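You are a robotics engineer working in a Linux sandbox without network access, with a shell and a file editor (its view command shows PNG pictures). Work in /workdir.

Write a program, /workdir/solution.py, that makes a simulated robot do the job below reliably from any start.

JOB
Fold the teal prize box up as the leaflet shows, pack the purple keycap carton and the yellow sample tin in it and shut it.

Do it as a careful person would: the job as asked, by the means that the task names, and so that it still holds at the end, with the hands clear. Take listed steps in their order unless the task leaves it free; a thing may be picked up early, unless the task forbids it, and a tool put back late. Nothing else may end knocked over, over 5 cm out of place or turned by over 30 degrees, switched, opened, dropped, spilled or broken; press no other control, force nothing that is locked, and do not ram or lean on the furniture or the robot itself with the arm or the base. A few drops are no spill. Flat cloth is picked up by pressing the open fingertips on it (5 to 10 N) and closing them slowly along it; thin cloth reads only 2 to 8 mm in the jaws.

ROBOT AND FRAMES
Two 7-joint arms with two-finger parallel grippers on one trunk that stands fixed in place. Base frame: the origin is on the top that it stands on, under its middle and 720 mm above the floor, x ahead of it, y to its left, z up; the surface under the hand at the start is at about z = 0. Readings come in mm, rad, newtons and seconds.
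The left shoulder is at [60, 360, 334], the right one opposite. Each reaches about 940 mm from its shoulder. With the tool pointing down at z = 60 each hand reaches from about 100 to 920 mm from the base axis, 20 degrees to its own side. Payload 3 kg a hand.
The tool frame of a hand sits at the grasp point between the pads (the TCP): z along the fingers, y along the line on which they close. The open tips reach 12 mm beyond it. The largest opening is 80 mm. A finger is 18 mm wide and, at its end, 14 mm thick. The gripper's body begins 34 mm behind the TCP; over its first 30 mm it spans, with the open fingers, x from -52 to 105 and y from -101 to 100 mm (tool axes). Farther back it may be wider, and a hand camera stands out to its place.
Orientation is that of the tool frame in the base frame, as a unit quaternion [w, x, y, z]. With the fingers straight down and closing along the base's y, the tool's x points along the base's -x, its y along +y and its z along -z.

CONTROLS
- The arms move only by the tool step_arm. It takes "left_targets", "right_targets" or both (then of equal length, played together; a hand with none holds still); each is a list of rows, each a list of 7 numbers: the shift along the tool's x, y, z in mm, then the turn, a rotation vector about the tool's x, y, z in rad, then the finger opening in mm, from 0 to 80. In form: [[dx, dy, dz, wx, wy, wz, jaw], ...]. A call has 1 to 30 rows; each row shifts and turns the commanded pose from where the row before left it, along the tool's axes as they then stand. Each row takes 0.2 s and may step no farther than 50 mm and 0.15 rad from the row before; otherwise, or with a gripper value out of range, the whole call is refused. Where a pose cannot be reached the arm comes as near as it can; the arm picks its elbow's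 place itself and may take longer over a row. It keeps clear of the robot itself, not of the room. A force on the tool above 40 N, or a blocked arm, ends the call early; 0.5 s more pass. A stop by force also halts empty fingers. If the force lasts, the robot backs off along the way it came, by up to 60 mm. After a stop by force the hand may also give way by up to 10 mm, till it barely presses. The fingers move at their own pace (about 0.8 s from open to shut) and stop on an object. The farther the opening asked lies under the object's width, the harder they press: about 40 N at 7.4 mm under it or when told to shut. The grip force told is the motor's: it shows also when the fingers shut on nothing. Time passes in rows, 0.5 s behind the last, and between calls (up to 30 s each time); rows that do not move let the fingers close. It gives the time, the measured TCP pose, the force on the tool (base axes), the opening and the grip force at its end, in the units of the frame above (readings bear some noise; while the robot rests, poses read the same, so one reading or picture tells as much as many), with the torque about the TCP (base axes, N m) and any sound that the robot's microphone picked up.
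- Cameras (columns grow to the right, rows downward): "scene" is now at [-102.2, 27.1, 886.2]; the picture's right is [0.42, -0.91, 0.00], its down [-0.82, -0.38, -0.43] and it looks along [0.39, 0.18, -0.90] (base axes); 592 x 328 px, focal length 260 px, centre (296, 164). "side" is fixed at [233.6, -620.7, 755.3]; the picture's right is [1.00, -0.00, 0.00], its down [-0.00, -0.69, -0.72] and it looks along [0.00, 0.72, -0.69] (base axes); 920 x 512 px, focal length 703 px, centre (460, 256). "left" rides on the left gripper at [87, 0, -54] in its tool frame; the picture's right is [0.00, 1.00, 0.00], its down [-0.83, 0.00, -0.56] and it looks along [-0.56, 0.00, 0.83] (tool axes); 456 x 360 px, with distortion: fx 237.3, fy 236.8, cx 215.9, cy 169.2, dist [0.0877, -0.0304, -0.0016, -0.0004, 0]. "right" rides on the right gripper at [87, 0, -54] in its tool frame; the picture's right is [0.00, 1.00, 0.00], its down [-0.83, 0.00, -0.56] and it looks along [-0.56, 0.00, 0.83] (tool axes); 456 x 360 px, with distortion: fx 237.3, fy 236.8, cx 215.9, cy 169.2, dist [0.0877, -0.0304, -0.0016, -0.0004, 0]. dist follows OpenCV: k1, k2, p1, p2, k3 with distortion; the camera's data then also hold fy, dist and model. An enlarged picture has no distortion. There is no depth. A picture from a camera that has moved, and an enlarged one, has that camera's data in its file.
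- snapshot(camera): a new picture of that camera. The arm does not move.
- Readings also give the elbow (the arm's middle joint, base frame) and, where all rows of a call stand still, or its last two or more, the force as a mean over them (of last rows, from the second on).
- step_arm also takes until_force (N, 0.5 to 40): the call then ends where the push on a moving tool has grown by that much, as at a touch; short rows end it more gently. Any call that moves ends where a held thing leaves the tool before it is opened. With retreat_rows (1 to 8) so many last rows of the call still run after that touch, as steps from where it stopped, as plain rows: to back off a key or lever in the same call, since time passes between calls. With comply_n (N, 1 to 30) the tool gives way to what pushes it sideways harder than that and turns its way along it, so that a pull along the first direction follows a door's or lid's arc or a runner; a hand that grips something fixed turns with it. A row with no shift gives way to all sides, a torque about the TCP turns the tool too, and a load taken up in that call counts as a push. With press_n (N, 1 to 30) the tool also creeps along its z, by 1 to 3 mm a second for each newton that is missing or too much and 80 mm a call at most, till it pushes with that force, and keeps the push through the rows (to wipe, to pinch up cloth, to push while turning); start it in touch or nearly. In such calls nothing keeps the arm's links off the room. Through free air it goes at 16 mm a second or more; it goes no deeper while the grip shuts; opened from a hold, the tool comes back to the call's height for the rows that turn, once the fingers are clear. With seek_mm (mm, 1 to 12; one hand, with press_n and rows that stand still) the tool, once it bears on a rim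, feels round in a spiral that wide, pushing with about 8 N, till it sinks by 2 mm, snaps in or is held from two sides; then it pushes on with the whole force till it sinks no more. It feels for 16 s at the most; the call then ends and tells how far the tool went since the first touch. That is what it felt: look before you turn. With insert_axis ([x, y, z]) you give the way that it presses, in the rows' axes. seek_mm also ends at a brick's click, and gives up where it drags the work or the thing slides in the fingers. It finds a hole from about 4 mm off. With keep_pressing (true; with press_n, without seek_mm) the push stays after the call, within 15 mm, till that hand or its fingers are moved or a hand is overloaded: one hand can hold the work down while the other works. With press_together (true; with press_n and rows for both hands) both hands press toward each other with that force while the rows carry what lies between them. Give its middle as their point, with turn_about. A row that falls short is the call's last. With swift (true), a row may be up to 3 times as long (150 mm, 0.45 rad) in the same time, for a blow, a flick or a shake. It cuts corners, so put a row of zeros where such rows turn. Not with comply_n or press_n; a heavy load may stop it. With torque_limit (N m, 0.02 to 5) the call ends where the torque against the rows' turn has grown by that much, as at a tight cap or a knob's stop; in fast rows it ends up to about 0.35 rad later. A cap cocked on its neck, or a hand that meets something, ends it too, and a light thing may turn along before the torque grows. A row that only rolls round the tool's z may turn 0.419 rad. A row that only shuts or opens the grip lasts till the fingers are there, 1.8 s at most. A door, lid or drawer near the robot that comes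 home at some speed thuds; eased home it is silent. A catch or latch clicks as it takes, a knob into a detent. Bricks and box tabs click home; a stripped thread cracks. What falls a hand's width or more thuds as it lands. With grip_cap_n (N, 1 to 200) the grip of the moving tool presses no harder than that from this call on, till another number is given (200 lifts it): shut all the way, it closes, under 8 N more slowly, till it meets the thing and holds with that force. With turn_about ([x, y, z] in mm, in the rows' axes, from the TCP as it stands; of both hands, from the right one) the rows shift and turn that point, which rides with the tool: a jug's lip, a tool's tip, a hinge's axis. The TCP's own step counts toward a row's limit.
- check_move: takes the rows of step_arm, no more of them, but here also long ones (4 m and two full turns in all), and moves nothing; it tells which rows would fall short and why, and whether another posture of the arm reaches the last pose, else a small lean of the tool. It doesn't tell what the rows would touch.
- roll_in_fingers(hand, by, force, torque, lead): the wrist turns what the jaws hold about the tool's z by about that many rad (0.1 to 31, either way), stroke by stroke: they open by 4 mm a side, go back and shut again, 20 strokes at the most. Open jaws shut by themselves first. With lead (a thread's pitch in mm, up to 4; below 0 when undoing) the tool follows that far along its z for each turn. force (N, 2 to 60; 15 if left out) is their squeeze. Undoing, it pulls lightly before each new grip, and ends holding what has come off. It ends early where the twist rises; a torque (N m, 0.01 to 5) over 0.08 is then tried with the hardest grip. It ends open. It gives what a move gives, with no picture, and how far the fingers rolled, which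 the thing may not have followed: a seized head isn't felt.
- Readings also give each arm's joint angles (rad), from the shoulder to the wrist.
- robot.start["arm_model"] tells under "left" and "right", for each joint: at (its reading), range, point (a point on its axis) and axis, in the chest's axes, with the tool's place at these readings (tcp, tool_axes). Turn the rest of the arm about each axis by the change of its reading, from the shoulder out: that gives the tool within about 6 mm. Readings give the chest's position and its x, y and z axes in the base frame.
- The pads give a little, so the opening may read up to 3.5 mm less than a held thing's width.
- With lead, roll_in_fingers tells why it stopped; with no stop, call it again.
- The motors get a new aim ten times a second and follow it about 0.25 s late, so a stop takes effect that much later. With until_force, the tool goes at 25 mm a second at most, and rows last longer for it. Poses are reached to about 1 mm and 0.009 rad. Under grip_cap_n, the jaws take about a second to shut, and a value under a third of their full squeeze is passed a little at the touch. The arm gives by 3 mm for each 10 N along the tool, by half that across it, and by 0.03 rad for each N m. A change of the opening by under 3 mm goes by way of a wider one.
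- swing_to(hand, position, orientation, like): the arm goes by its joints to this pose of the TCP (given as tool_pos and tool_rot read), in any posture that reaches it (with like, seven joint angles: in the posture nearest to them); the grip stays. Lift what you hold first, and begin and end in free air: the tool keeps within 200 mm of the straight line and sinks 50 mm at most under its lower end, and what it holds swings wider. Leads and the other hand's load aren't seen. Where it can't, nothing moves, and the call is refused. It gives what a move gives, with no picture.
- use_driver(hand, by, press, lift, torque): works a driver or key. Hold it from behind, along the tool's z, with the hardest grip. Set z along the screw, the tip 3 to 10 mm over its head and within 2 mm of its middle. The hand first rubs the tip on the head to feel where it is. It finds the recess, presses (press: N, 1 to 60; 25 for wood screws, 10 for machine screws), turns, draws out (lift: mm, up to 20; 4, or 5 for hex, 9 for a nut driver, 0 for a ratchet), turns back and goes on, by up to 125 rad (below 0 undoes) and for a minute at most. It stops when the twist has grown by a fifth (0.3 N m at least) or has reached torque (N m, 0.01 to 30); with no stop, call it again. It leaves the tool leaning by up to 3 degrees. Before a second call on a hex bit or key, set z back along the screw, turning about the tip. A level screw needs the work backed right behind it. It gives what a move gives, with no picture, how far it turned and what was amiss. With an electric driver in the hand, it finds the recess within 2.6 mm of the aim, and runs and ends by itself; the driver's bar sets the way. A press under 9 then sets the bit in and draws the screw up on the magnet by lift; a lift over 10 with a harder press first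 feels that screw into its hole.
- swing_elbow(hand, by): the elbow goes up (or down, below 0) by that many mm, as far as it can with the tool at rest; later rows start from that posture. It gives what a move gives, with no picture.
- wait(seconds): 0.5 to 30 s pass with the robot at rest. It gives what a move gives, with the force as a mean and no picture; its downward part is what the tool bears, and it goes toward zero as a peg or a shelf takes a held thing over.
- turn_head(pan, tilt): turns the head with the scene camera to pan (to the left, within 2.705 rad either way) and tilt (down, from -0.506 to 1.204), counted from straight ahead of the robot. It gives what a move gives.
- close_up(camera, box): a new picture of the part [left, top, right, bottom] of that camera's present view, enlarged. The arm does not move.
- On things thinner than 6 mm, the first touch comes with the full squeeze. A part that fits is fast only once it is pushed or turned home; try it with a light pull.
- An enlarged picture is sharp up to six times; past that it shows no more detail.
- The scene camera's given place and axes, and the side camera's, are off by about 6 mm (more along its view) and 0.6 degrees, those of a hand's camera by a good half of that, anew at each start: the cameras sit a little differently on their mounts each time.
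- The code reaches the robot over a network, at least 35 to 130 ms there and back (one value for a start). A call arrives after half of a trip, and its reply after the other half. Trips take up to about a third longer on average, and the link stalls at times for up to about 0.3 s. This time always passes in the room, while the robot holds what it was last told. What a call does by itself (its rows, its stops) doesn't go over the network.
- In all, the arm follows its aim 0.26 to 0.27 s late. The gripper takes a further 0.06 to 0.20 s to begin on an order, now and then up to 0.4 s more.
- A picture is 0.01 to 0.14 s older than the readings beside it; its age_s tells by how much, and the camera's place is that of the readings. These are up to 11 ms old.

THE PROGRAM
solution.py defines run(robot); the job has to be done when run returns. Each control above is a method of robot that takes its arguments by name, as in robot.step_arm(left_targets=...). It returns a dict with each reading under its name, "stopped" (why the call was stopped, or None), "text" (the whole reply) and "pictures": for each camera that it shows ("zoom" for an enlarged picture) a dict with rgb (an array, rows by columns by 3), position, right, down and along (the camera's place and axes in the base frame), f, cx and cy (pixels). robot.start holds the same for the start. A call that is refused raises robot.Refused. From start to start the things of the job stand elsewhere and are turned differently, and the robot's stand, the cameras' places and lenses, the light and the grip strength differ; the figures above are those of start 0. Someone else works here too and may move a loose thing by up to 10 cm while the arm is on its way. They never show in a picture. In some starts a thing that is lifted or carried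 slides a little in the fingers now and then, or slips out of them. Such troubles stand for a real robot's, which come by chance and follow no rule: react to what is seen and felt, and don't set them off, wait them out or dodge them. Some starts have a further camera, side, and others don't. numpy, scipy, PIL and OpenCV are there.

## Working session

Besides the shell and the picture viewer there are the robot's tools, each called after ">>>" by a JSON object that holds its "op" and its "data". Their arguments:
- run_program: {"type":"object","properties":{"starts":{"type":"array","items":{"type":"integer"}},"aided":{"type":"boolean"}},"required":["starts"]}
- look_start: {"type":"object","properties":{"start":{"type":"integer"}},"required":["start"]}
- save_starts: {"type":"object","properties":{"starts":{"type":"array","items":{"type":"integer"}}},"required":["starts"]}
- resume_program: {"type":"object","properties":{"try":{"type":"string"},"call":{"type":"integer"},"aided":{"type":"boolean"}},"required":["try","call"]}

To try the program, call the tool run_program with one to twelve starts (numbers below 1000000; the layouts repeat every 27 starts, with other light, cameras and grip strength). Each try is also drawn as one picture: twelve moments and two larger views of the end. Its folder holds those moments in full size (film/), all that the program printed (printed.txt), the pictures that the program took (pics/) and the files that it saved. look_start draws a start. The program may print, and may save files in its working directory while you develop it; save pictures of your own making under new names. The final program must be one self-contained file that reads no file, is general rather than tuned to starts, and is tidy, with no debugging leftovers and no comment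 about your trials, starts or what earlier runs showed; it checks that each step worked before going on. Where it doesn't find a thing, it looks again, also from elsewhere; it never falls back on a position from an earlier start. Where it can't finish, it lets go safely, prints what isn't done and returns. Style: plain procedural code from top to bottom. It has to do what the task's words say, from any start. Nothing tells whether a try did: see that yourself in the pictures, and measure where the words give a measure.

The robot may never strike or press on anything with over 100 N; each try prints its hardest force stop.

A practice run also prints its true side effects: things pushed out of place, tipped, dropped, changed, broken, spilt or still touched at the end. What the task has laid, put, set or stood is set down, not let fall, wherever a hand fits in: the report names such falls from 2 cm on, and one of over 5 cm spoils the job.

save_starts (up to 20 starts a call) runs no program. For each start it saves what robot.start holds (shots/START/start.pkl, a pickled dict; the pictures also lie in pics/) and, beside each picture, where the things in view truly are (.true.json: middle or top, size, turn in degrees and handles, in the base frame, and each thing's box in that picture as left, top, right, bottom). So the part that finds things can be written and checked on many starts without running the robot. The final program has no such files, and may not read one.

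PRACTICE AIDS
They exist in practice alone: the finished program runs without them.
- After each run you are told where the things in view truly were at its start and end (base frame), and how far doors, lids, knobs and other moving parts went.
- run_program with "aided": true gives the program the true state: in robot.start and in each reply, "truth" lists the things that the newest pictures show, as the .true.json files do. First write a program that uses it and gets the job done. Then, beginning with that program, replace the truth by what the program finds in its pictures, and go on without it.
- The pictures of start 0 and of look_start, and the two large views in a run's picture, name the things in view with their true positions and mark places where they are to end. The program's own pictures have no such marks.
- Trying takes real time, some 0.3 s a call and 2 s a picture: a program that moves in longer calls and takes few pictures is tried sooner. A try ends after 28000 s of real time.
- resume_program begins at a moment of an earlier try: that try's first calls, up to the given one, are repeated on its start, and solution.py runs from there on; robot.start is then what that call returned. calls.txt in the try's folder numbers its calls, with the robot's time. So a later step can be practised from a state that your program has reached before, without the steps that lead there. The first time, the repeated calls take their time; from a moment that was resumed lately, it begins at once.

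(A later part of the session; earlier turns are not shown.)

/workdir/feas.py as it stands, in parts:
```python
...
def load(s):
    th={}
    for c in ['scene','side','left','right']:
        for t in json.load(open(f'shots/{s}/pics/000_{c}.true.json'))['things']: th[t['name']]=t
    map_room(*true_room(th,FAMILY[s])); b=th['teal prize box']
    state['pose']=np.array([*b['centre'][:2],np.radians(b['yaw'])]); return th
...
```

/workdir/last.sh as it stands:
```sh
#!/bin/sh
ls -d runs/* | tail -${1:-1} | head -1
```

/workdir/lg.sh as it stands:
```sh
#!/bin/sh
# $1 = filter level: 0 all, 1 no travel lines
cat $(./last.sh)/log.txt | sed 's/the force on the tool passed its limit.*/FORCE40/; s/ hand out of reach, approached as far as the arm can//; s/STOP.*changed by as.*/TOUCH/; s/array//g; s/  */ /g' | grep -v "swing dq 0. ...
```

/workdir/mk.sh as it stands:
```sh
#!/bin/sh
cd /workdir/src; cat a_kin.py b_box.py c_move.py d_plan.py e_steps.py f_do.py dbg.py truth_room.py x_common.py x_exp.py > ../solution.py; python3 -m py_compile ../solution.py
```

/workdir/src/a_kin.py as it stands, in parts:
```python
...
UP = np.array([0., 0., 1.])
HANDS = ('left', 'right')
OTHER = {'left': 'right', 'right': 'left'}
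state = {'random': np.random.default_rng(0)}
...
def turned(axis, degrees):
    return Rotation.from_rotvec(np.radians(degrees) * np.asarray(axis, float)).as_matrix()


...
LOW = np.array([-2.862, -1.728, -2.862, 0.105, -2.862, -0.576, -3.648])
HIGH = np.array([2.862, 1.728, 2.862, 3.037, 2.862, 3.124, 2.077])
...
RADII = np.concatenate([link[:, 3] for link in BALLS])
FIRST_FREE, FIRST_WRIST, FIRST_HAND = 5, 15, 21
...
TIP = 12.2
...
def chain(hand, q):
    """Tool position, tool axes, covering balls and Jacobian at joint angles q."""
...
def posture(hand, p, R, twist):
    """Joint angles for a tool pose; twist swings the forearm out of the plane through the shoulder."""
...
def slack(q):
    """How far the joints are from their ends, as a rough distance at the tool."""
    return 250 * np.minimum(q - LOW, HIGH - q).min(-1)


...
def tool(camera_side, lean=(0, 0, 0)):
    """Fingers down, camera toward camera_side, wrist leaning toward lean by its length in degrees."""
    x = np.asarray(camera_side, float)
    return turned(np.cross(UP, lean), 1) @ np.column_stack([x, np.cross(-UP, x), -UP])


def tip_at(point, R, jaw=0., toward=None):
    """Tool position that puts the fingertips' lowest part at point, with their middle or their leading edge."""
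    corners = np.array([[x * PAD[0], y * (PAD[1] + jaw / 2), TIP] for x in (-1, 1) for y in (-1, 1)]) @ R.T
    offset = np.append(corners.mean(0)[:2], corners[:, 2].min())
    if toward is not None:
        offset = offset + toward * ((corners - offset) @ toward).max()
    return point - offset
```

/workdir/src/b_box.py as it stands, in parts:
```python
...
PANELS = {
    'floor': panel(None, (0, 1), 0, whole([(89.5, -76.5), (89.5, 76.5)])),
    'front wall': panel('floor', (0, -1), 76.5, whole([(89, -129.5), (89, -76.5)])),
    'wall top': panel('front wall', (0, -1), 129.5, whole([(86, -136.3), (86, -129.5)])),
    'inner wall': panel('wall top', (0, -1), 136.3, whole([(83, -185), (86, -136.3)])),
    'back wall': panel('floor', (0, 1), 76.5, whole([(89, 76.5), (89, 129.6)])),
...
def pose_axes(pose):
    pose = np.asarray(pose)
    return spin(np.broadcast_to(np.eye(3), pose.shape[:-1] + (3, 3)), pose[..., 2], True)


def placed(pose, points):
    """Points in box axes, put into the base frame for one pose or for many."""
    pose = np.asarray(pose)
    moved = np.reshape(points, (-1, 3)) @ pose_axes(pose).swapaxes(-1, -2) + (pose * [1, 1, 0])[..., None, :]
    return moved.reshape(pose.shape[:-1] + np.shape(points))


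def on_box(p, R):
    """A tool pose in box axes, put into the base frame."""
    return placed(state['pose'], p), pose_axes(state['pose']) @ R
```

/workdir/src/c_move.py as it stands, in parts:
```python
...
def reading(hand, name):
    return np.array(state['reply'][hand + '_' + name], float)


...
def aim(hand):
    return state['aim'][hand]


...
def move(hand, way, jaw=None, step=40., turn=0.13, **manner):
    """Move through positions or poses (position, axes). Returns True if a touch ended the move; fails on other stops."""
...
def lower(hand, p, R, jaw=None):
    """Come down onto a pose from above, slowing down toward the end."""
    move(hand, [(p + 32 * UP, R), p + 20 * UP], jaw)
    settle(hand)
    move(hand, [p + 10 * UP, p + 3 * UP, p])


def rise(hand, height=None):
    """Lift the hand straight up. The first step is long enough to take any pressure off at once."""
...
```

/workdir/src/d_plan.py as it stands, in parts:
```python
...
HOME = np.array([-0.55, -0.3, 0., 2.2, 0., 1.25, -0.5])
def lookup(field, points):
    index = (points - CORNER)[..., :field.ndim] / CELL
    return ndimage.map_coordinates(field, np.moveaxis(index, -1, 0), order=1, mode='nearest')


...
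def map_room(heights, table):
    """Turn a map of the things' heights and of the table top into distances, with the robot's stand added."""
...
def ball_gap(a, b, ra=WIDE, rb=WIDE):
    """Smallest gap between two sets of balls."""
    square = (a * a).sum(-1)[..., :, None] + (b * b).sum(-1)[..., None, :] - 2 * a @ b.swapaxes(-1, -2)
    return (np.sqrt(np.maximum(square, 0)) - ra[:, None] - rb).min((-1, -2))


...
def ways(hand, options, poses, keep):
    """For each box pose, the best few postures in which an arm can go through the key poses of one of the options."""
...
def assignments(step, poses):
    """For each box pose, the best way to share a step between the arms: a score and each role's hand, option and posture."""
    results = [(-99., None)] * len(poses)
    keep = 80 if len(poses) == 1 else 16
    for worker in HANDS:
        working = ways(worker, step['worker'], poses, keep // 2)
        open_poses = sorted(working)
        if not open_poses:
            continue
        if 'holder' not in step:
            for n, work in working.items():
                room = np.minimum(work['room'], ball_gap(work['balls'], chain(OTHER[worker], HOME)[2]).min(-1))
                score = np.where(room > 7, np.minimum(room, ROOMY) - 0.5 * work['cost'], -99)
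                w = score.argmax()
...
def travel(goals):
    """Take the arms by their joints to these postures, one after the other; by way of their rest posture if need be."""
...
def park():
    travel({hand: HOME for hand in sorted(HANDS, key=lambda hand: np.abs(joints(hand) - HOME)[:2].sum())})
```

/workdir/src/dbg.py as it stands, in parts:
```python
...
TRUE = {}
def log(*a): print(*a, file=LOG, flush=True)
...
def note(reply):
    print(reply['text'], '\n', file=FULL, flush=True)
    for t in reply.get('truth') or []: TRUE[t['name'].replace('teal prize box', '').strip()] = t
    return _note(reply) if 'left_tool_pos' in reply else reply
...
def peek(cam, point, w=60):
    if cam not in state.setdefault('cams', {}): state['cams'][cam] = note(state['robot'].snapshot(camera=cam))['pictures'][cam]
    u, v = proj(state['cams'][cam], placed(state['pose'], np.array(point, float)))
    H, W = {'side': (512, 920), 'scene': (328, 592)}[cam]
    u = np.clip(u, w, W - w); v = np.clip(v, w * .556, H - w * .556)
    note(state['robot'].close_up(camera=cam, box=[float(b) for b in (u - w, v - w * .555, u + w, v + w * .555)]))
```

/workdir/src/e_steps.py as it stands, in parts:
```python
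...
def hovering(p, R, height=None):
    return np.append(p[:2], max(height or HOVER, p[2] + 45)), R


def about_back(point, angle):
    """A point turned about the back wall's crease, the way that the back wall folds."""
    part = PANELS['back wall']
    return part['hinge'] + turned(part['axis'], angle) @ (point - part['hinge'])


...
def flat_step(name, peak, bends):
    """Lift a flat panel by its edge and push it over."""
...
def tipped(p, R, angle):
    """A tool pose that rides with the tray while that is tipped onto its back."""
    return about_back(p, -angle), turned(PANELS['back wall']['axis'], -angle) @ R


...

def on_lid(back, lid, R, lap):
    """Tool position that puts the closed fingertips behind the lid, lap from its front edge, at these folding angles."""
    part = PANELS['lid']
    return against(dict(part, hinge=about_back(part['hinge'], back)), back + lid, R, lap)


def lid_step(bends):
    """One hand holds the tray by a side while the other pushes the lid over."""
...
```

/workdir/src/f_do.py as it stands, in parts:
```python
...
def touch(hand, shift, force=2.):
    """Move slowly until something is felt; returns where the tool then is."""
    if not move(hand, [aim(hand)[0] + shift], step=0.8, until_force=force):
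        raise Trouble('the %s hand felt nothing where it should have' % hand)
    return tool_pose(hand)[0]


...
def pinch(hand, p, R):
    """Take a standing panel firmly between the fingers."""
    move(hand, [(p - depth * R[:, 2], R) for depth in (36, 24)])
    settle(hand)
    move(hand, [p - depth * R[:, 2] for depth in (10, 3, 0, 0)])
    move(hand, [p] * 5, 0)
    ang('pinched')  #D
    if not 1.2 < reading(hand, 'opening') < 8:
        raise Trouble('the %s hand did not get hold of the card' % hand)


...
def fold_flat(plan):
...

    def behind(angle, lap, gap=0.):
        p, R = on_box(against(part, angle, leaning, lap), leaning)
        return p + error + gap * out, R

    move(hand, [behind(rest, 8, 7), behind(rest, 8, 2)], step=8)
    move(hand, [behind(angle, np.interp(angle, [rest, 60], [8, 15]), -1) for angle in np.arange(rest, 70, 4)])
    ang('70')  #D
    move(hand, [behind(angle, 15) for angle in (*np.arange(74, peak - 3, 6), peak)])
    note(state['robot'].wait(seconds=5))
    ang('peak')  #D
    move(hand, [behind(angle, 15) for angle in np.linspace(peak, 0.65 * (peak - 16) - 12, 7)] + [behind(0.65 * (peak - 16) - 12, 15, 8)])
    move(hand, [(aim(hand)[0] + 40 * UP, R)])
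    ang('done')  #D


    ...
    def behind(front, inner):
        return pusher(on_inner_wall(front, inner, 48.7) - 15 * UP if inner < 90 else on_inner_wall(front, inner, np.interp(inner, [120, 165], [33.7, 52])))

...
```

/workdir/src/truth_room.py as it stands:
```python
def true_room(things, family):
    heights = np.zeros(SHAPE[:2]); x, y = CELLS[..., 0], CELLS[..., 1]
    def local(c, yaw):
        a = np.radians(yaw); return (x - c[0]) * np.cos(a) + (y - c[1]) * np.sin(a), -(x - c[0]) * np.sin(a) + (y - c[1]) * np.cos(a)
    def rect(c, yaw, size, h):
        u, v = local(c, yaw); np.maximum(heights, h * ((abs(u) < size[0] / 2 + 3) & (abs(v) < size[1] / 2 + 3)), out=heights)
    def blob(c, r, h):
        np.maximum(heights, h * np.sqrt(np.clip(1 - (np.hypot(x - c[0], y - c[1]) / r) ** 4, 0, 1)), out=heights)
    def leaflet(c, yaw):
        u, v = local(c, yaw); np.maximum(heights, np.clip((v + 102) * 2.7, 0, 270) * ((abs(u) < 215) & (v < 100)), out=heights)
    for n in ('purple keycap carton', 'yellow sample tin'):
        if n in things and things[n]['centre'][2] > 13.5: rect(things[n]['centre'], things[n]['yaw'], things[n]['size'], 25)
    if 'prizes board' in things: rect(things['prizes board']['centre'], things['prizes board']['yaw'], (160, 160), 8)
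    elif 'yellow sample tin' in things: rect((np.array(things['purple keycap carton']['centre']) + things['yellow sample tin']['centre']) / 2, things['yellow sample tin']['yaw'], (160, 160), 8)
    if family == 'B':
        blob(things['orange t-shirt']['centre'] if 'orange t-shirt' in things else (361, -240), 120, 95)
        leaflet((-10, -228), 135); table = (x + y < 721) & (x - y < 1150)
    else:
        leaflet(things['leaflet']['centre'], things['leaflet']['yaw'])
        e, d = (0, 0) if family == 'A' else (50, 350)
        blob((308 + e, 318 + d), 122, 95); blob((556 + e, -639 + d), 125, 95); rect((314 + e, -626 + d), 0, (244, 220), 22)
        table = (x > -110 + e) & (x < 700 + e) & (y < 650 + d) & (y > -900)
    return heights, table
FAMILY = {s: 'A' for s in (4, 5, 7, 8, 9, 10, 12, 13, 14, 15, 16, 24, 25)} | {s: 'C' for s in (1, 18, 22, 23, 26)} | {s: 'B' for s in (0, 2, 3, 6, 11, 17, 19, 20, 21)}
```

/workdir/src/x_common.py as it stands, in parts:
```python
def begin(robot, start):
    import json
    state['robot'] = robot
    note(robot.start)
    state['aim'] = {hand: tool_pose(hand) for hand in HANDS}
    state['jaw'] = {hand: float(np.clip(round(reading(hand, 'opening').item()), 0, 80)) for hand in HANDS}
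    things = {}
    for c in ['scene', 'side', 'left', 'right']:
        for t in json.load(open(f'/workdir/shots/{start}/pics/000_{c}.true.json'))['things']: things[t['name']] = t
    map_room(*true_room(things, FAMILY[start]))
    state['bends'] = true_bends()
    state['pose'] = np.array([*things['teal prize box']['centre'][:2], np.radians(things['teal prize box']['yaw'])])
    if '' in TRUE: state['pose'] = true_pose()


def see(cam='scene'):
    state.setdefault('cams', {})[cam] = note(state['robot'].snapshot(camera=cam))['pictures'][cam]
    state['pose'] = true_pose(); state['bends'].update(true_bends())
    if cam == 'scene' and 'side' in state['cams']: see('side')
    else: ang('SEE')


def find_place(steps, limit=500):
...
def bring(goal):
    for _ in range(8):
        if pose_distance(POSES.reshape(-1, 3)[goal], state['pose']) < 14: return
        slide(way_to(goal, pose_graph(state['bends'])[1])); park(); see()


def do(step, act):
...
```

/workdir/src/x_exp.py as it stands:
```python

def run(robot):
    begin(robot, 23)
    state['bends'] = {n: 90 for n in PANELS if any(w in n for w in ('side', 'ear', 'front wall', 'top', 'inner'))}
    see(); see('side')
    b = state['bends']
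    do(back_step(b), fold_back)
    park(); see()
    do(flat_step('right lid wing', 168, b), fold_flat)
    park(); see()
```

View /workdir/runs/045_start23/film.png

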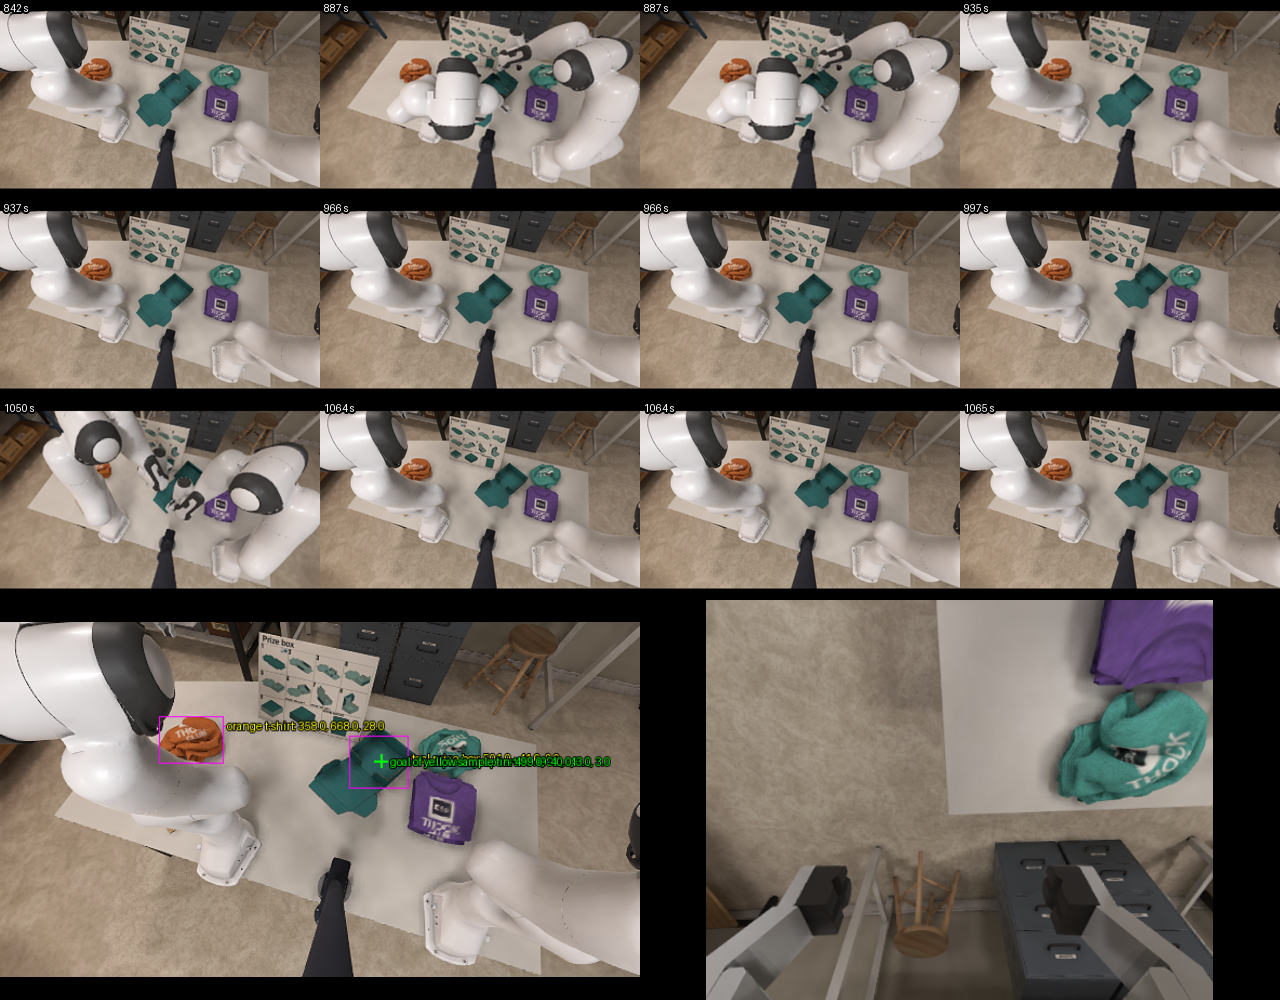

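```bash
cd /workdir && python3 - <<'EOF'
p='src/e_steps.py'; s=open(p).read()
s=s.replace('''    """A tool pose that rides with the tray while that is tipped onto its back."""
    return about_back(p, -angle), turned(PANELS['back wall']['axis'], -angle) @ R''','''    """A tool pose that tips the tray onto its back. The hand turns a little farther, since the card twists between the pads."""
    return about_back(p, -angle), turned(PANELS['back wall']['axis'], -angle - min(angle / 4, 8)) @ R''')
open(p,'w').write(s)
open('src/x_exp.py','w').write('''

def run(robot):
    begin(robot, 23)
    state['bends'] = {n: 90 for n in PANELS if any(w in n for w in ('side', 'ear', 'front wall', 'top', 'inner'))} | {'back wall': 22, 'right lid wing': 92}
    see(); see('side')
    b = state['bends']
    do(flat_step('left lid wing', 170, b), fold_flat)
    park(); see()
    do(flat_step('lid flap', 182, b), fold_flat)
    park(); see()
    do(lid_step(b), shut_lid)
    park(); see()
    note(robot.wait(seconds=20)); see()
    peek('side', [0, 0, 30], 110); peek('scene', [0, 0, 30], 55)
''')
EOF
./mk.sh
```

```text
(no output)
```

>>> {"op": "resume_program", "data": {"try": "045_start23", "call": 519, "aided": true}}

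```text
start 23: the program crashed; ended at 1266 s after 102 calls; force stops 0; side effects: prize box front is still touched; prize box inner is still touched; picture: runs/046_start23/film.png
truly, at the start (base frame, mm): teal prize box middle [121.0, 161.0, 2.0], turned -83.0 degrees; purple keycap carton middle [94.0, 625.0, 16.0], turned -34.0 degrees; teal prize box inside top [122.0, 161.0, 3.0], turned -83.0 degrees; yellow sample tin middle [162.0, 579.0, 16.0], turned -34.0 degrees; prizes board middle [121.0, 593.0, 4.0], turned -34.0 degrees; leaflet middle [648.0, 267.0, 133.0], turned -90.0 degrees; teal prize box right lid wing middle [336.0, 80.0, 2.0], turned to 0.0 degrees (shut 90.0, open 0.0); teal prize box lid flap middle [413.0, 195.0, 2.0], turned to -0.0 degrees (shut 90.0, open 0.0); orange t-shirt middle [358.0, 668.0, 28.0]; teal t-shirt middle [606.0, -289.0, 28.0]; teal prize box lid middle [321.0, 184.0, 2.0], turned to -0.0 degrees (shut 90.0, open 0.0); folded purple t-shirt middle [370.0, -281.0, 31.0], turned -89.0 degrees; teal prize box right back ear middle [236.0, 57.0, 2.0], turned to 0.0 degrees (shut 90.0, open 0.0); folded purple t-shirt middle [364.0, -276.0, 10.0], turned -91.0 degrees
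truly, at the end (base frame, mm): teal prize box middle [179.0, -39.0, 2.0], turned -40.0 degrees; purple keycap carton middle [94.0, 625.0, 16.0], turned -34.0 degrees; teal prize box inside top [180.0, -38.0, 3.0], turned -40.0 degrees; yellow sample tin middle [162.0, 579.0, 16.0], turned -34.0 degrees; teal prize box wall top middle [132.0, -96.0, 55.0], turned to 90.0 degrees (shut 90.0, open 0.0); teal prize box inner wall middle [134.0, -93.0, 28.0], turned to 90.5 degrees (shut 90.0, open 0.0); teal prize box front wall middle [130.0, -98.0, 28.0], turned to 89.5 degrees (shut 90.0, open 0.0); teal prize box left side middle [110.0, 18.0, 28.0], turned to 89.5 degrees (shut 90.0, open 0.0); teal prize box right side middle [248.0, -97.0, 28.0], turned to 89.2 degrees (shut 90.0, open 0.0); teal prize box right back ear middle [274.0, -20.0, 28.0], turned to 84.4 degrees (shut 90.0, open 0.0); teal prize box left back ear middle [182.0, 59.0, 28.0], turned to 83.3 degrees (shut 90.0, open 0.0); teal prize box back wall middle [244.0, 39.0, 12.0], turned to 22.6 degrees (shut 90.0, open 0.0); teal prize box lid middle [302.0, 108.0, 49.0], turned to -0.6 degrees (shut 90.0, open 0.0); teal prize box left lid wing middle [235.0, 159.0, 69.0], turned to 93.3 degrees (shut 90.0, open 0.0); teal prize box right lid wing middle [364.0, 51.0, 69.0], turned to 92.1 degrees (shut 90.0, open 0.0); folded purple t-shirt middle [364.0, -276.0, 10.0], turned -91.0 degrees
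truly, parts that move: teal prize box right lid wing turns from 90 (shut) to 0 (open) degrees: 0 at the start, 0 to 157.4 on the way, 92.1 at the end; teal prize box lid flap turns from 90 (shut) to 0 (open) degrees: -0 at the start, -0 to 165.4 on the way, 97 at the end; teal prize box lid turns from 90 (shut) to 0 (open) degrees: -0 at the start, -1.9 to 8.3 on the way, -0.6 at the end; teal prize box right back ear turns from 90 (shut) to 0 (open) degrees: 0 at the start, 0 to 89 on the way, 84.4 at the end; teal prize box wall top turns from 90 (shut) to 0 (open) degrees: 90.1 at the start, 90 to 90.1 on the way, 90 at the end; teal prize box front wall turns from 90 (shut) to 0 (open) degrees: 89.5 at the start, 89.5 to 89.5 on the way, 89.5 at the end; teal prize box inner wall turns from 90 (shut) to 0 (open) degrees: 89.1 at the start, 89.1 to 90.5 on the way, 90.5 at the end; teal prize box left side turns from 90 (shut) to 0 (open) degrees: 89.9 at the start, 89.1 to 89.9 on the way, 89.5 at the end
Traceback (most recent call last):
  File "solution.py", line 1197, in run
    do(lid_step(b), shut_lid)
    ~~^^^^^^^^^^^^^^^^^^^^^^^
  File "solution.py", line 1176, in do
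    bring(find_place([step])); score, plan = assignments(step, state['pose'][None])[0]
    ~~~~~^^^^^^^^^^^^^^^^^^^^
  File "solution.py", line 1169, in bring
    slide(way_to(goal, pose_graph(state['bends'])[1])); park(); see()
    ~~~~~^^^^^^^^^^^^^^^^^^^^^^^^^^^^^^^^^^^^^^^^^^^^^
  File "solution.py", line 938, in slide
    pinch(hand, *on_box(p, R))
    ~~~~~^^^^^^^^^^^^^^^^^^^^^
  File "solution.py", line 822, in pinch
    raise Trouble('the %s hand did not get hold of the card' % hand)
<run_path>.Trouble: the left hand did not get hold of the card
```

```bash
cd /workdir; ./lg.sh 1 200 | sed 's/FW=[0-9]* IW=[0-9]* //; s/LFE=[0-9]* //; s/RFE=[0-9]* //; s/WT=[0-9]* //'; tail -3 $(./last.sh)/calls.txt; ls $(./last.sh)/pics | grep png
```

```text
 > SEE @[[501, -41, 2], 60, 0] 
 > SEE @[[501, -41, 2], 60, 0] 
PLACE [220. 0. -70.] 22.0 562.0286535198803 89
SLIDE right left side 15 [220. 0. -70.]
 > pinched BW=22 LBE=83 LS=90 L=-1 RBE=84 RS=89 @[[501, -40, 2], 60, 0] 
 > let go BW=22 LBE=83 LS=90 L=-1 RBE=84 RLW=92 RS=89 @[[220, 0, 2], -70, 0] 
 t1096 r swing dq 0.21 e [ 0.2 -0.3 -0. ] 
 > SEE BW=22 LBE=83 LS=90 L=-1 RBE=84 RLW=92 RS=89 @[[220, 0, 2], -70, 0] 
PLAN fold_flat 21 {'holder': ('right', ([ 49. , 215.5, 0. ]), ([1., 0., 0.]), ([ 0., 0., -1.])), 'worker': ('left', ([-143.1, 215.5, 0. ]), ([-1., 0., 0.]), ([ 0., 0., -1.]))}
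 > rocked BW=22 LBE=83 LS=90 L=-1 RBE=84 RLW=92 RS=89 @[[225, 2, 28], -70, 20] 
 t1113 r [ 48.7 216. 15. ] e [-0.3 0.5 0. ] F [ 4.3 -8.3 23.6] j 75.8 
 edge error 2.626471088630264
 t1123 l [-139.5 215.4 12.9] e [-5.8 -0.1 -0.1] F [-15.5 -0.5 3.8] j 0.0 
 t1124 l [-138.7 215.2 21.7] e [-6.1 -0.3 -1. ] F [-13.8 2.4 -1. ] j 0.0 
 > 15 BW=22 LBE=83 LLW=11 LS=90 RBE=84 RLW=92 RS=89 @[[227, 2, 30], -70, 22] 
 t1127 l [-127.3 215.1 43.9] e [-6.5 -0.4 2.4] F [-19.2 -1.8 12. ] j 0.0 
 > lifted BW=22 LBE=83 LLW=43 LS=90 RBE=84 RLW=92 RS=89 @[[227, 2, 30], -70, 22] 
 > rest BW=22 LBE=83 LLW=17 LS=90 RBE=84 RLW=92 RS=89 @[[227, 2, 30], -70, 22] 
 t1133 l [-114. 215.3 35.9] e [-1.2 -0.2 0.8] F [-5. 0.1 1.3] j 0.0 
 > 70 BW=22 LBE=83 LLW=64 LS=90 RBE=84 RLW=92 RS=89 @[[227, 2, 30], -70, 22] 
 t1137 l [-73.1 216.1 21. ] e [-0.5 0.6 1.6] F [ 0.2 -1.4 4.4] j 0.0 
 > peak BW=22 LBE=83 LLW=159 LS=90 RBE=84 RLW=92 RS=89 @[[227, 2, 30], -70, 22] 
 > done BW=22 LBE=83 LLW=93 LS=90 RBE=84 RLW=92 RS=89 @[[227, 2, 30], -70, 22] 
 > SEE BW=22 LBE=83 LLW=93 LS=90 L=-1 RBE=84 RLW=92 RS=89 @[[221, 0, 2], -70, 0] 
PLACE [180. -40. -40.] 21.323673997588948 128.84028737523326 82
SLIDE left right side 4 [180. -40. -40.]
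 t1169 l [89.9 -0.4 69.1] e [ 0.4 -0.4 -0.4] F [2. 0. 0.3] j 39.9 
 > pinched BW=22 LBE=83 LLW=93 LS=90 L=-1 RBE=84 RLW=92 RS=89 @[[221, 0, 2], -70, 0] 
 > let go BW=22 LBE=83 LLW=93 LS=90 L=-1 RBE=84 RLW=92 RS=89 @[[179, -39, 2], -40, 0] 
 > SEE BW=22 LBE=83 LLW=93 LS=90 L=-1 RBE=84 RLW=92 RS=89 @[[179, -39, 2], -40, 0] 
PLAN fold_flat 21 {'holder': ('right', ([ 0. , 142.6, 0. ]), ([ 0., -1., 0.]), ([ 0., 0., -1.])), 'worker': ('left', ([ 0. , 330.6, 0. ]), ([0., 1., 0.]), ([ 0., 0., -1.]))}
 > rocked BW=22 LBE=83 LLW=93 LS=90 L=-1 RBE=84 RLW=92 RS=89 @[[182, -36, 26], -40, 18] 
 t1202 r [ 0.1 142.1 15. ] e [ 0.1 -0.5 0. ] F [ 3.2 -10.1 26.7] j 75.6 
 edge error 2.830738173256225
 t1212 l [ 0. 327.1 13.4] e [ 0. 5.7 -0.1] F [-0.6 13.6 0.7] j 0.1 
 t1214 l [ 0.1 326.3 22.8] e [ 0.1 6. -0.3] F [-2.3 11.5 -0.8] j 0.1 
 > 15 BW=22 LBE=83 LLW=93 LS=90 LF=12 RBE=84 RLW=92 RS=89 @[[183, -34, 31], -40, 22] 
 t1216 l [ 0.6 315. 44.3] e [0.6 6.3 2.5] F [-1.6 14.6 9.9] j 0.1 
 > lifted BW=22 LBE=83 LLW=93 LS=90 LF=43 RBE=84 RLW=92 RS=89 @[[183, -34, 31], -40, 22] 
 > rest BW=22 LBE=83 LLW=93 LS=90 LF=17 RBE=84 RLW=92 RS=89 @[[183, -34, 31], -40, 22] 
 t1222 l [ 1.1 301.6 35.4] e [1.1 1.1 0.5] F [-0.3 3.6 1.5] j 0.1 
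 > 70 BW=22 LBE=83 LLW=93 LS=90 LF=65 RBE=84 RLW=92 RS=89 @[[183, -34, 31], -40, 22] 
 t1227 l [ 0.4 260.5 20.1] e [0.4 1.2 3.1] F [-2.5 4.2 8.1] j 0.1 
 > peak BW=22 LBE=83 LLW=93 LS=90 LF=165 RBE=84 RLW=92 RS=89 @[[183, -33, 31], -40, 22] 
 > done BW=22 LBE=83 LLW=93 LS=90 LF=97 RBE=84 RLW=92 RS=89 @[[184, -33, 31], -40, 22] 
 > SEE BW=22 LBE=83 LLW=93 LS=90 L=-1 LF=97 RBE=84 RLW=92 RS=89 @[[179, -39, 2], -40, 0] 
PLACE [380. 120. -10.] 20.333333333333332 316.4576895068602 156
SLIDE left front wall 11 [380. 120. -10.]
 > pinched BW=23 LBE=83 LLW=93 LS=90 L=-1 LF=97 RBE=84 RLW=92 RS=89 @[[179, -39, 2], -40, 0] 
619 1262.8 s step_arm
620 1264.2 s step_arm
621 1266.2 s step_arm
584_side.png
585_scene.png
586_side.png
599_scene.png
600_side.png
630_scene.png
631_side.png
643_scene.png
644_side.png
679_scene.png
680_side.png
```

```bash
cd /workdir && grep -n snapshot runs/046*/calls.txt | tail -3 && python3 - <<'EOF'
p='src/f_do.py'; s=open(p).read()
s=s.replace("if not 1.2 < reading(hand, 'opening') < 8:","if not 1.2 < reading(hand, 'opening') < 13:")
s=s.replace("move(hand, [behind(angle, 15) for angle in (*np.arange(74, peak - 3, 6), peak)])","move(hand, [behind(angle, np.interp(angle, [125, 170], [15, 6])) for angle in (*np.arange(74, peak - 3, 6), peak)])")
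s=s.replace("move(hand, [behind(angle, 15) for angle in np.linspace(peak, 0.65 * (peak - 16) - 12, 7)] + [behind(0.65 * (peak - 16) - 12, 15, 8)])",
"move(hand, [behind(angle, np.interp(angle, [125, 170], [15, 6])) for angle in np.linspace(peak, 0.65 * (peak - 16) - 12, 7)] + [behind(0.65 * (peak - 16) - 12, 15, 8)])")
open(p,'w').write(s)
p='src/d_plan.py'; s=open(p).read()
s=s.replace("    for worker in HANDS:\n        working","    for worker in step.get('hands', HANDS):\n        working")
open(p,'w').write(s)
p='src/e_steps.py'; s=open(p).read()
a=s.index("def on_lid")
s=s[:a]+'''def prize_grips(centre, along, leans):
    """Ways to hold a prize across its width, with its top at centre and its length along the given direction."""
    options = []
    for facing in (along, -along):
        for lean in leans:
            R = tool(facing, facing * lean)
            p = tip_at(centre - 11 * UP, R)
            options.append({'keys': [hovering(p, R, 125), (p, R)], 'spot': centre, 'lean': lean, 'cost': abs(lean) / 1.5})
    return options


'''+s[a:]
open(p,'w').write(s)
EOF
cat > tmp/t6.py <<'EOF'
import sys; exec(open('/workdir/feas.py').read().split("if __name__")[0])
for s in range(27):
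    th={}
    for c in ['scene','side','left','right']:
        try:
            for t in json.load(open(f'shots/{s}/pics/000_{c}.true.json'))['things']: th[t['name']]=t
        except FileNotFoundError: pass
    items={n:th.pop(n) for n in ('purple keycap carton','yellow sample tin') if n in th}
    map_room(*true_room(th,FAMILY[s])); line=f'{s:2} {FAMILY[s]} '
    for n,t in items.items():
        pose=np.array([*t['centre'][:2],np.radians(t['yaw'])]); line+=f" {n[:3]} {t['centre'][:2]} {t['yaw']:5.0f} {t['size'][:2]}"
        along=V if t['size'][1]>t['size'][0] else U
        for hand in HANDS:
            best=[]
            for lean in (0,10,-10,20,-20,30,-30):
                w=ways(hand,prize_grips(24*UP,along,(lean,)),pose[None],5).get(0)
                if w is not None and w['room'].max()>7: best.append((lean,round(w['room'].max())))
            line+=f' {hand[0]}{best[:1]}'
    print(line)
EOF
python3 tmp/t6.py
```

```text
579:579 1182.3 s snapshot
613:613 1251.5 s snapshot
614:614 1251.6 s snapshot
 0 B  pur [407.0, 18.0]    23 [50.0, 95.0] l[(10, 8)] r[(10, 8)] yel [482.0, 50.0]    23 [48.0, 78.0] l[(10, 8)] r[(10, 8)]
 1 C  pur [176.0, 603.0]   175 [50.0, 95.0] l[] r[] yel [94.0, 610.0]   175 [48.0, 78.0] l[(10, 8)] r[]
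 2 B  pur [545.0, -109.0]   114 [50.0, 95.0] l[(10, 8)] r[(10, 8)] yel [511.0, -34.0]   114 [48.0, 78.0] l[(10, 8)] r[(10, 8)]
 3 B  pur [530.0, -47.0]  -171 [50.0, 95.0] l[(10, 8)] r[(10, 8)] yel [449.0, -60.0]  -171 [48.0, 78.0] l[(10, 8)] r[(10, 8)]
 4 A  pur [84.0, 184.0]  -145 [50.0, 95.0] l[(30, 10)] r[(0, 16)] yel [17.0, 137.0]  -145 [48.0, 78.0] l[] r[(10, 13)]
 5 A  pur [52.0, 176.0]     4 [50.0, 95.0] l[(30, 17)] r[(0, 16)] yel [134.0, 181.0]     4 [48.0, 78.0] l[(30, 27)] r[(0, 27)]
 6 B  pur [399.0, 31.0]   -42 [50.0, 95.0] l[(10, 8)] r[(10, 8)] yel [461.0, -23.0]   -42 [48.0, 78.0] l[(10, 8)] r[(10, 8)]
 7 A  pur [37.0, 125.0]   113 [50.0, 95.0] l[] r[(10, 15)] yel [5.0, 201.0]   113 [48.0, 78.0] l[] r[]
 8 A  pur [6.0, 181.0]    -5 [50.0, 95.0] l[] r[] yel [88.0, 174.0]    -5 [48.0, 78.0] l[(30, 24)] r[(0, 23)]
 9 A  pur [168.0, 144.0]   167 [50.0, 95.0] l[(20, 25)] r[(0, 60)] yel [89.0, 163.0]   167 [48.0, 78.0] l[(30, 13)] r[(0, 33)]
10 A  pur [42.0, 192.0]    11 [50.0, 95.0] l[(30, 9)] r[(10, 8)] yel [122.0, 207.0]    11 [48.0, 78.0] l[] r[(10, 14)]
11 B  pur [461.0, -51.0]    85 [50.0, 95.0] l[(10, 8)] r[(10, 8)] yel [468.0, 31.0]    85 [48.0, 78.0] l[(10, 8)] r[(10, 8)]
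12 A  pur [29.0, 187.0]    18 [50.0, 95.0] l[(30, 8)] r[(0, 9)] yel [107.0, 211.0]    18 [48.0, 78.0] l[] r[(20, 17)]
13 A  pur [123.0, 97.0]    75 [50.0, 95.0] l[(20, 32)] r[(0, 27)] yel [144.0, 177.0]    75 [48.0, 78.0] l[] r[(0, 14)]
14 A  pur [203.0, 224.0]   -96 [50.0, 95.0] l[] r[] yel [194.0, 143.0]   -96 [48.0, 78.0] l[] r[(0, 13)]
15 A  pur [107.0, 136.0]   160 [50.0, 95.0] l[(20, 10)] r[(0, 30)] yel [31.0, 165.0]   160 [48.0, 78.0] l[] r[(-10, 13)]
16 A  pur [149.0, 150.0]    94 [50.0, 95.0] l[(30, 11)] r[(0, 19)] yel [144.0, 232.0]    94 [48.0, 78.0] l[] r[]
17 B  pur [533.0, -15.0]  -105 [50.0, 95.0] l[(10, 8)] r[(10, 8)] yel [512.0, -95.0]  -105 [48.0, 78.0] l[(10, 8)] r[(10, 8)]
18 C  pur [115.0, 612.0]  -170 [50.0, 95.0] l[(10, 8)] r[] yel [34.0, 598.0]  -170 [48.0, 78.0] l[(20, 8)] r[]
19 B  pur [417.0, -23.0]   126 [50.0, 95.0] l[(10, 8)] r[(10, 8)] yel [369.0, 43.0]   126 [48.0, 78.0] l[(10, 8)] r[(10, 8)]
20 B  pur [475.0, 14.0]   135 [50.0, 95.0] l[(10, 8)] r[(10, 8)] yel [416.0, 72.0]   135 [48.0, 78.0] l[(10, 8)] r[(10, 8)]
21 B  pur [440.0, 112.0]   -73 [50.0, 95.0] l[(10, 8)] r[(10, 8)] yel [465.0, 34.0]   -73 [48.0, 78.0] l[(10, 8)] r[(10, 8)]
22 C  pur [148.0, 614.0]  -165 [50.0, 95.0] l[(10, 8)] r[] yel [69.0, 593.0]  -165 [48.0, 78.0] l[(20, 8)] r[]
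23 C  pur [94.0, 625.0]   -34 [50.0, 95.0] l[(10, 8)] r[] yel [162.0, 579.0]   -34 [48.0, 78.0] l[(-20, 13)] r[]
24 A  pur [146.0, 222.0]  -114 [50.0, 95.0] l[] r[] yel [114.0, 147.0]  -114 [48.0, 78.0] l[(30, 25)] r[(0, 26)]
25 A  pur [32.0, 220.0]   -16 [50.0, 95.0] l[] r[] yel [111.0, 197.0]   -16 [48.0, 78.0] l[] r[(10, 16)]
26 C  pur [124.0, 595.0]  -157 [50.0, 95.0] l[(20, 9)] r[] yel [49.0, 563.0]  -157 [48.0, 78.0] l[(30, 9)] r[]
```

```bash
cd /workdir && cat > tmp/t6.py <<'EOF'
import sys; exec(open('/workdir/feas.py').read().split("if __name__")[0])
def parts(hand,q):
    balls = chain(hand, q)[2]
    ar=(lookup(state['space'], balls[..., FIRST_FREE:, :]) - RADII[FIRST_FREE:])
    above = (balls[..., FIRST_FREE:FIRST_WRIST + 6, 2] - RADII[FIRST_FREE:FIRST_WRIST + 6]).min(-1) - 55
    own = ball_gap(balls[..., :FIRST_FREE, :], balls[..., FIRST_WRIST:, :], RADII[:FIRST_FREE], RADII[FIRST_WRIST:])
    return slack(q).min(-1),ar.min((-1,-2)),above.min(-1),own.min(-1),ar.min(-2).argmin(-1)+FIRST_FREE,np.minimum(q-LOW,HIGH-q).min(-2).argmin(-1)+1
for s in range(27):
    if FAMILY[s]=='B': continue
    th={}
    for c in ['scene','side','left','right']:
        try:
            for t in json.load(open(f'shots/{s}/pics/000_{c}.true.json'))['things']: th[t['name']]=t
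        except FileNotFoundError: pass
    items={n:th.pop(n) for n in ('purple keycap carton','yellow sample tin') if n in th}; th.pop('prizes board',0)
    map_room(*true_room(th,FAMILY[s])); line=f'{s:2} {FAMILY[s]} '
    for n,t in items.items():
        pose=np.array([*t['centre'][:2],np.radians(t['yaw'])]); line+=f" | {n[:3]} {t['centre'][:2]}"
        res=[]
        for hand in HANDS:
            for o in prize_grips(24*UP,V,(0,10,-10,20,-20,30,-30,40)):
                p=placed(pose,np.array([k[0] for k in o['keys']])); p[0,2]=p[1,2]+50; R=pose_axes(pose)@np.array([k[1] for k in o['keys']])
                tw=np.linspace(-1.5,1.5,21)
                q=posture(hand,p[None],R[None],tw[:,None]); P=parts(hand,q); m=np.min(P[:4],0); i=m.argmax()
                res.append((min(m[i],12)-abs(o['lean'])/8,hand[0],o['lean'],round(m[i]),round(tw[i],1),'sl%d(j%d) ar%d(b%d) ab%d own%d'%(P[0][i],P[5][i],P[1][i],P[4][i],P[2][i],P[3][i])))
        r=max(res); line+=' %s %d room %d tw %.1f %s'%(r[1:5]+(r[5] if r[3]<10 else '',))
    print(line)
EOF
python3 tmp/t6.py
```

```text
 1 C  | pur [176.0, 603.0] l 0 room -3 tw -0.6 sl-2(j4) ar-3(b26) ab110 own30 | yel [94.0, 610.0] l -10 room 20 tw -0.8 
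 4 A  | pur [84.0, 184.0] r 0 room 16 tw 0.6  | yel [17.0, 137.0] r 10 room 13 tw -0.8 
 5 A  | pur [52.0, 176.0] r 0 room 13 tw 0.8  | yel [134.0, 181.0] r 0 room 27 tw 0.8 
 7 A  | pur [37.0, 125.0] r 10 room 11 tw 0.8  | yel [5.0, 201.0] l 40 room -21 tw -0.9 sl33(j4) ar-20(b23) ab46 own76
 8 A  | pur [6.0, 181.0] r 0 room 4 tw -0.8 sl171(j3) ar3(b11) ab110 own311 | yel [88.0, 174.0] r 0 room 23 tw 0.8 
 9 A  | pur [168.0, 144.0] r 0 room 60 tw 0.6  | yel [89.0, 163.0] r 0 room 30 tw 0.8 
10 A  | pur [42.0, 192.0] l 40 room 14 tw -0.3  | yel [122.0, 207.0] r 10 room 14 tw -0.4 
12 A  | pur [29.0, 187.0] r 0 room 7 tw 0.8 sl176(j2) ar7(b15) ab110 own257 | yel [107.0, 211.0] r 20 room 17 tw -0.8 
13 A  | pur [123.0, 97.0] r 0 room 27 tw 0.6  | yel [144.0, 177.0] r 0 room 14 tw -0.3 
14 A  | pur [203.0, 224.0] r -20 room -11 tw 0.6 sl252(j2) ar-11(b23) ab101 own335 | yel [194.0, 143.0] r 0 room 13 tw 0.8 
15 A  | pur [107.0, 136.0] r 0 room 30 tw 0.8  | yel [31.0, 165.0] r -10 room 13 tw 0.4 
16 A  | pur [149.0, 150.0] r 0 room 19 tw -0.3  | yel [144.0, 232.0] r -30 room -14 tw -0.6 sl217(j2) ar-13(b26) ab87 own382
18 C  | pur [115.0, 612.0] l 10 room 20 tw -0.8  | yel [34.0, 598.0] l 20 room 29 tw 0.6 
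22 C  | pur [148.0, 614.0] l 0 room 9 tw -0.9 sl14(j4) ar8(b26) ab110 own46 | yel [69.0, 593.0] l 20 room 25 tw -0.6 
23 C  | pur [94.0, 625.0] l 0 room 13 tw -0.9  | yel [162.0, 579.0] l -10 room 12 tw -0.8 
24 A  | pur [146.0, 222.0] r 0 room -7 tw -0.3 sl242(j1) ar-6(b23) ab110 own353 | yel [114.0, 147.0] r 0 room 26 tw 0.6 
25 A  | pur [32.0, 220.0] r 20 room -7 tw 0.9 sl159(j6) ar-6(b15) ab83 own273 | yel [111.0, 197.0] r 10 room 16 tw 0.6 
26 C  | pur [124.0, 595.0] l 20 room 33 tw -0.8  | yel [49.0, 563.0] l 30 room 30 tw 0.6 
```

```bash
cd /workdir && python3 - <<'EOF'
p='src/e_steps.py'; s=open(p).read()
a=s.index("def prize_grips"); b=s.index("def on_lid")
s=s[:a]+'''def on_prize(top, facing, lean, shift):
    """Tool poses above and on a prize whose length lies along v, gripped this far from its middle toward the camera."""
    R = tool(facing * V, facing * lean * V)
    p = top + facing * shift * V - 11 * UP - TIP * R[:, 2]
    return [(p + 60 * UP, R), (p, R)]


def pick_step(top):
    return {'worker': [{'keys': on_prize(top * UP, facing, lean, shift), 'spot': np.zeros(3), 'hold': (lean, shift), 'jaw': 70,
                        'cost': abs(lean) / 1.5 + abs(shift) / 6}
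                       for facing in (1, -1) for lean in (0, 10, -10, 20, -20) for shift in (0, 22, -22)]}


def put_step(hand, u, hold):
    options = []
    for facing in (1, -1):
        above, down = on_prize(np.array([u, 0, 20.]), facing, *hold)
        options.append({'keys': [(above[0] + 45 * UP, above[1]), down], 'spot': np.zeros(3)})
    return {'worker': options, 'hands': (hand,)}


'''+s[b:]
open(p,'w').write(s)
p='src/truth_room.py'; s=open(p).read()
a=s.index("    for n in ('purple"); b=s.index("    if family == 'B'")
s=s[:a]+"    if 'purple keycap carton' in things and not state.get('packing'): rect((np.array(things['purple keycap carton']['centre']) + things['yellow sample tin']['centre']) / 2, things['yellow sample tin']['yaw'], (160, 160), 8)\n"+s[b:]
open(p,'w').write(s)
p='src/x_common.py'; s=open(p).read()
s=s.replace("    map_room(*true_room(things, FAMILY[start]))","    map_room(*true_room(things, FAMILY[start])); state['things'] = things; state['start'] = start")
s+='''

def pack(name, u):
    t = state['things'][name]; prize = np.array([*t['centre'][:2], np.radians(t['yaw'])])
    state['packing'] = True; map_room(*true_room(state['things'], FAMILY[state['start']]))
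    score, plan = assignments(pick_step(24), prize[None])[0]
    pick = plan['worker']; hand = pick['hand']
    log('PICK', name, score, hand, pick['hold'])
    step = put_step(hand, u, pick['hold'])
    state['packing'] = False; map_room(*true_room(state['things'], FAMILY[state['start']]))
    score, plan = assignments(step, state['pose'][None])[0]
    if score < 9:
        bring(find_place([step])); score, plan = assignments(step, state['pose'][None])[0]
    put = plan['worker']
    travel({OTHER[hand]: HOME, hand: pick['q'][0]})
    above, down = [(placed(prize, p), pose_axes(prize) @ R) for p, R in pick['keys']]
    move(hand, [above], 70); note(state['robot'].snapshot(camera=hand))
    lower(hand, *down)
    move(hand, [down[0]], 0)
    move(hand, [down[0] + 10 * UP, above[0]])
    travel({hand: put['q'][0]})
    note(state['robot'].snapshot(camera=hand))
    p, R = on_box(*put['keys'][1])
    lower(hand, p + 12 * UP, R)
    touch(hand, -20 * UP, 3)
    log('   down', TRUE.get(name))
    move(hand, [aim(hand)[0]] * 2, reading(hand, 'opening') + 6)
    rise(hand, 130)
    note(state['robot'].snapshot(camera=hand)); log('   put', TRUE.get(name))
'''
open(p,'w').write(s)
open('src/x_exp.py','w').write('''

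def run(robot):
    begin(robot, 23)
    state['bends'] = {n: 90 for n in PANELS if any(w in n for w in ('side', 'ear', 'front wall', 'top', 'inner'))} | {'back wall': 22, 'right lid wing': 92, 'left lid wing': 93, 'lid flap': 97}
    see(); see('side')
    b = state['bends']
    bring(find_place([lid_step(b), put_step('left', 33, (0, 0))]))
    pack('purple keycap carton', -32)
    pack('yellow sample tin', 34.5)
    park(); see()
    do(lid_step(b), shut_lid)
    park(); see()
    note(robot.wait(seconds=20)); see()
    peek('side', [0, 0, 30], 110); peek('scene', [0, 0, 30], 55)
''')
EOF
./mk.sh
```

```text
(no output)
```

>>> {"op": "resume_program", "data": {"try": "046_start23", "call": 614, "aided": true}}

```text
start 23: the program crashed; ended at 1397 s after 91 calls; force stops 1, the hardest at 44 N; side effects: prize box lid is still touched; picture: runs/047_start23/film.png
truly, at the start (base frame, mm): teal prize box middle [121.0, 161.0, 2.0], turned -83.0 degrees; purple keycap carton middle [94.0, 625.0, 16.0], turned -34.0 degrees; teal prize box inside top [122.0, 161.0, 3.0], turned -83.0 degrees; yellow sample tin middle [162.0, 579.0, 16.0], turned -34.0 degrees; prizes board middle [121.0, 593.0, 4.0], turned -34.0 degrees; leaflet middle [648.0, 267.0, 133.0], turned -90.0 degrees; teal prize box right lid wing middle [336.0, 80.0, 2.0], turned to 0.0 degrees (shut 90.0, open 0.0); teal prize box lid flap middle [413.0, 195.0, 2.0], turned to -0.0 degrees (shut 90.0, open 0.0); orange t-shirt middle [358.0, 668.0, 28.0]; teal t-shirt middle [606.0, -289.0, 28.0]; teal prize box lid middle [321.0, 184.0, 2.0], turned to -0.0 degrees (shut 90.0, open 0.0); folded purple t-shirt middle [370.0, -281.0, 31.0], turned -89.0 degrees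; teal prize box right back ear middle [236.0, 57.0, 2.0], turned to 0.0 degrees (shut 90.0, open 0.0); folded purple t-shirt middle [364.0, -276.0, 10.0], turned -91.0 degrees
truly, at the end (base frame, mm): teal prize box middle [398.0, 26.0, 2.0], turned -10.0 degrees; purple keycap carton middle [360.0, 27.0, 12.0], turned 170.0 degrees; teal prize box inside top [399.0, 27.0, 3.0], turned -10.0 degrees; yellow sample tin middle [430.0, 17.0, 12.0], turned 170.0 degrees; teal prize box lid middle [400.0, 34.0, 77.0], turned to 71.4 degrees (shut 90.0, open 0.0); teal prize box lid flap middle [388.0, -38.0, 78.0], turned to 94.7 degrees (shut 90.0, open 0.0); teal prize box wall top middle [386.0, -47.0, 54.0], turned to 92.6 degrees (shut 90.0, open 0.0); teal prize box inner wall middle [387.0, -43.0, 28.0], turned to 86.6 degrees (shut 90.0, open 0.0); teal prize box front wall middle [385.0, -50.0, 28.0], turned to 89.5 degrees (shut 90.0, open 0.0); teal prize box right lid wing middle [481.0, 10.0, 59.0], turned to 91.8 degrees (shut 90.0, open 0.0); teal prize box left lid wing middle [315.0, 39.0, 59.0], turned to 93.2 degrees (shut 90.0, open 0.0); teal prize box right front ear middle [445.0, -57.0, 28.0], turned to 89.6 degrees (shut 90.0, open 0.0); teal prize box right side middle [487.0, 11.0, 28.0], turned to 89.7 degrees (shut 90.0, open 0.0); teal prize box left side middle [310.0, 41.0, 28.0], turned to 89.4 degrees (shut 90.0, open 0.0); teal prize box back wall middle [411.0, 101.0, 28.0], turned to 90.4 degrees (shut 90.0, open 0.0); teal prize box right back ear middle [470.0, 88.0, 28.0], turned to 89.9 degrees (shut 90.0, open 0.0)
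truly, parts that move: teal prize box right lid wing turns from 90 (shut) to 0 (open) degrees: 0 at the start, 0 to 92.2 on the way, 91.8 at the end; teal prize box lid flap turns from 90 (shut) to 0 (open) degrees: -0 at the start, -0 to 165.4 on the way, 94.7 at the end; teal prize box lid turns from 90 (shut) to 0 (open) degrees: -0 at the start, -1.2 to 71.8 on the way, 71.4 at the end; teal prize box right back ear turns from 90 (shut) to 0 (open) degrees: 0 at the start, 0 to 90.1 on the way, 89.9 at the end; teal prize box left side turns from 90 (shut) to 0 (open) degrees: 89.6 at the start, 89.1 to 89.6 on the way, 89.4 at the end; teal prize box wall top turns from 90 (shut) to 0 (open) degrees: 90.1 at the start, 89.1 to 92.6 on the way, 92.6 at the end; teal prize box front wall turns from 90 (shut) to 0 (open) degrees: 89.5 at the start, 89.4 to 89.5 on the way, 89.5 at the end; teal prize box inner wall turns from 90 (shut) to 0 (open) degrees: 89.1 at the start, 86.6 to 90.5 on the way, 86.6 at the end
Traceback (most recent call last):
  File "solution.py", line 1244, in run
    do(lid_step(b), shut_lid)
    ~~^^^^^^^^^^^^^^^^^^^^^^^
  File "solution.py", line 1202, in do
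    act(plan); leave_places(plan); state['pose'] = true_pose(); state['bends'].update(true_bends())
    ~~~^^^^^^
  File "solution.py", line 1082, in shut_lid
    move(hand, [behind(total) for total in np.arange(low, high + 1, 2)])
    ~~~~^^^^^^^^^^^^^^^^^^^^^^^^^^^^^^^^^^^^^^^^^^^^^^^^^^^^^^^^^^^^^^^^
  File "solution.py", line 259, in move
    raise Trouble('the %s hand was stopped or fell short' % hand)
<run_path>.Trouble: the left hand was stopped or fell short
```

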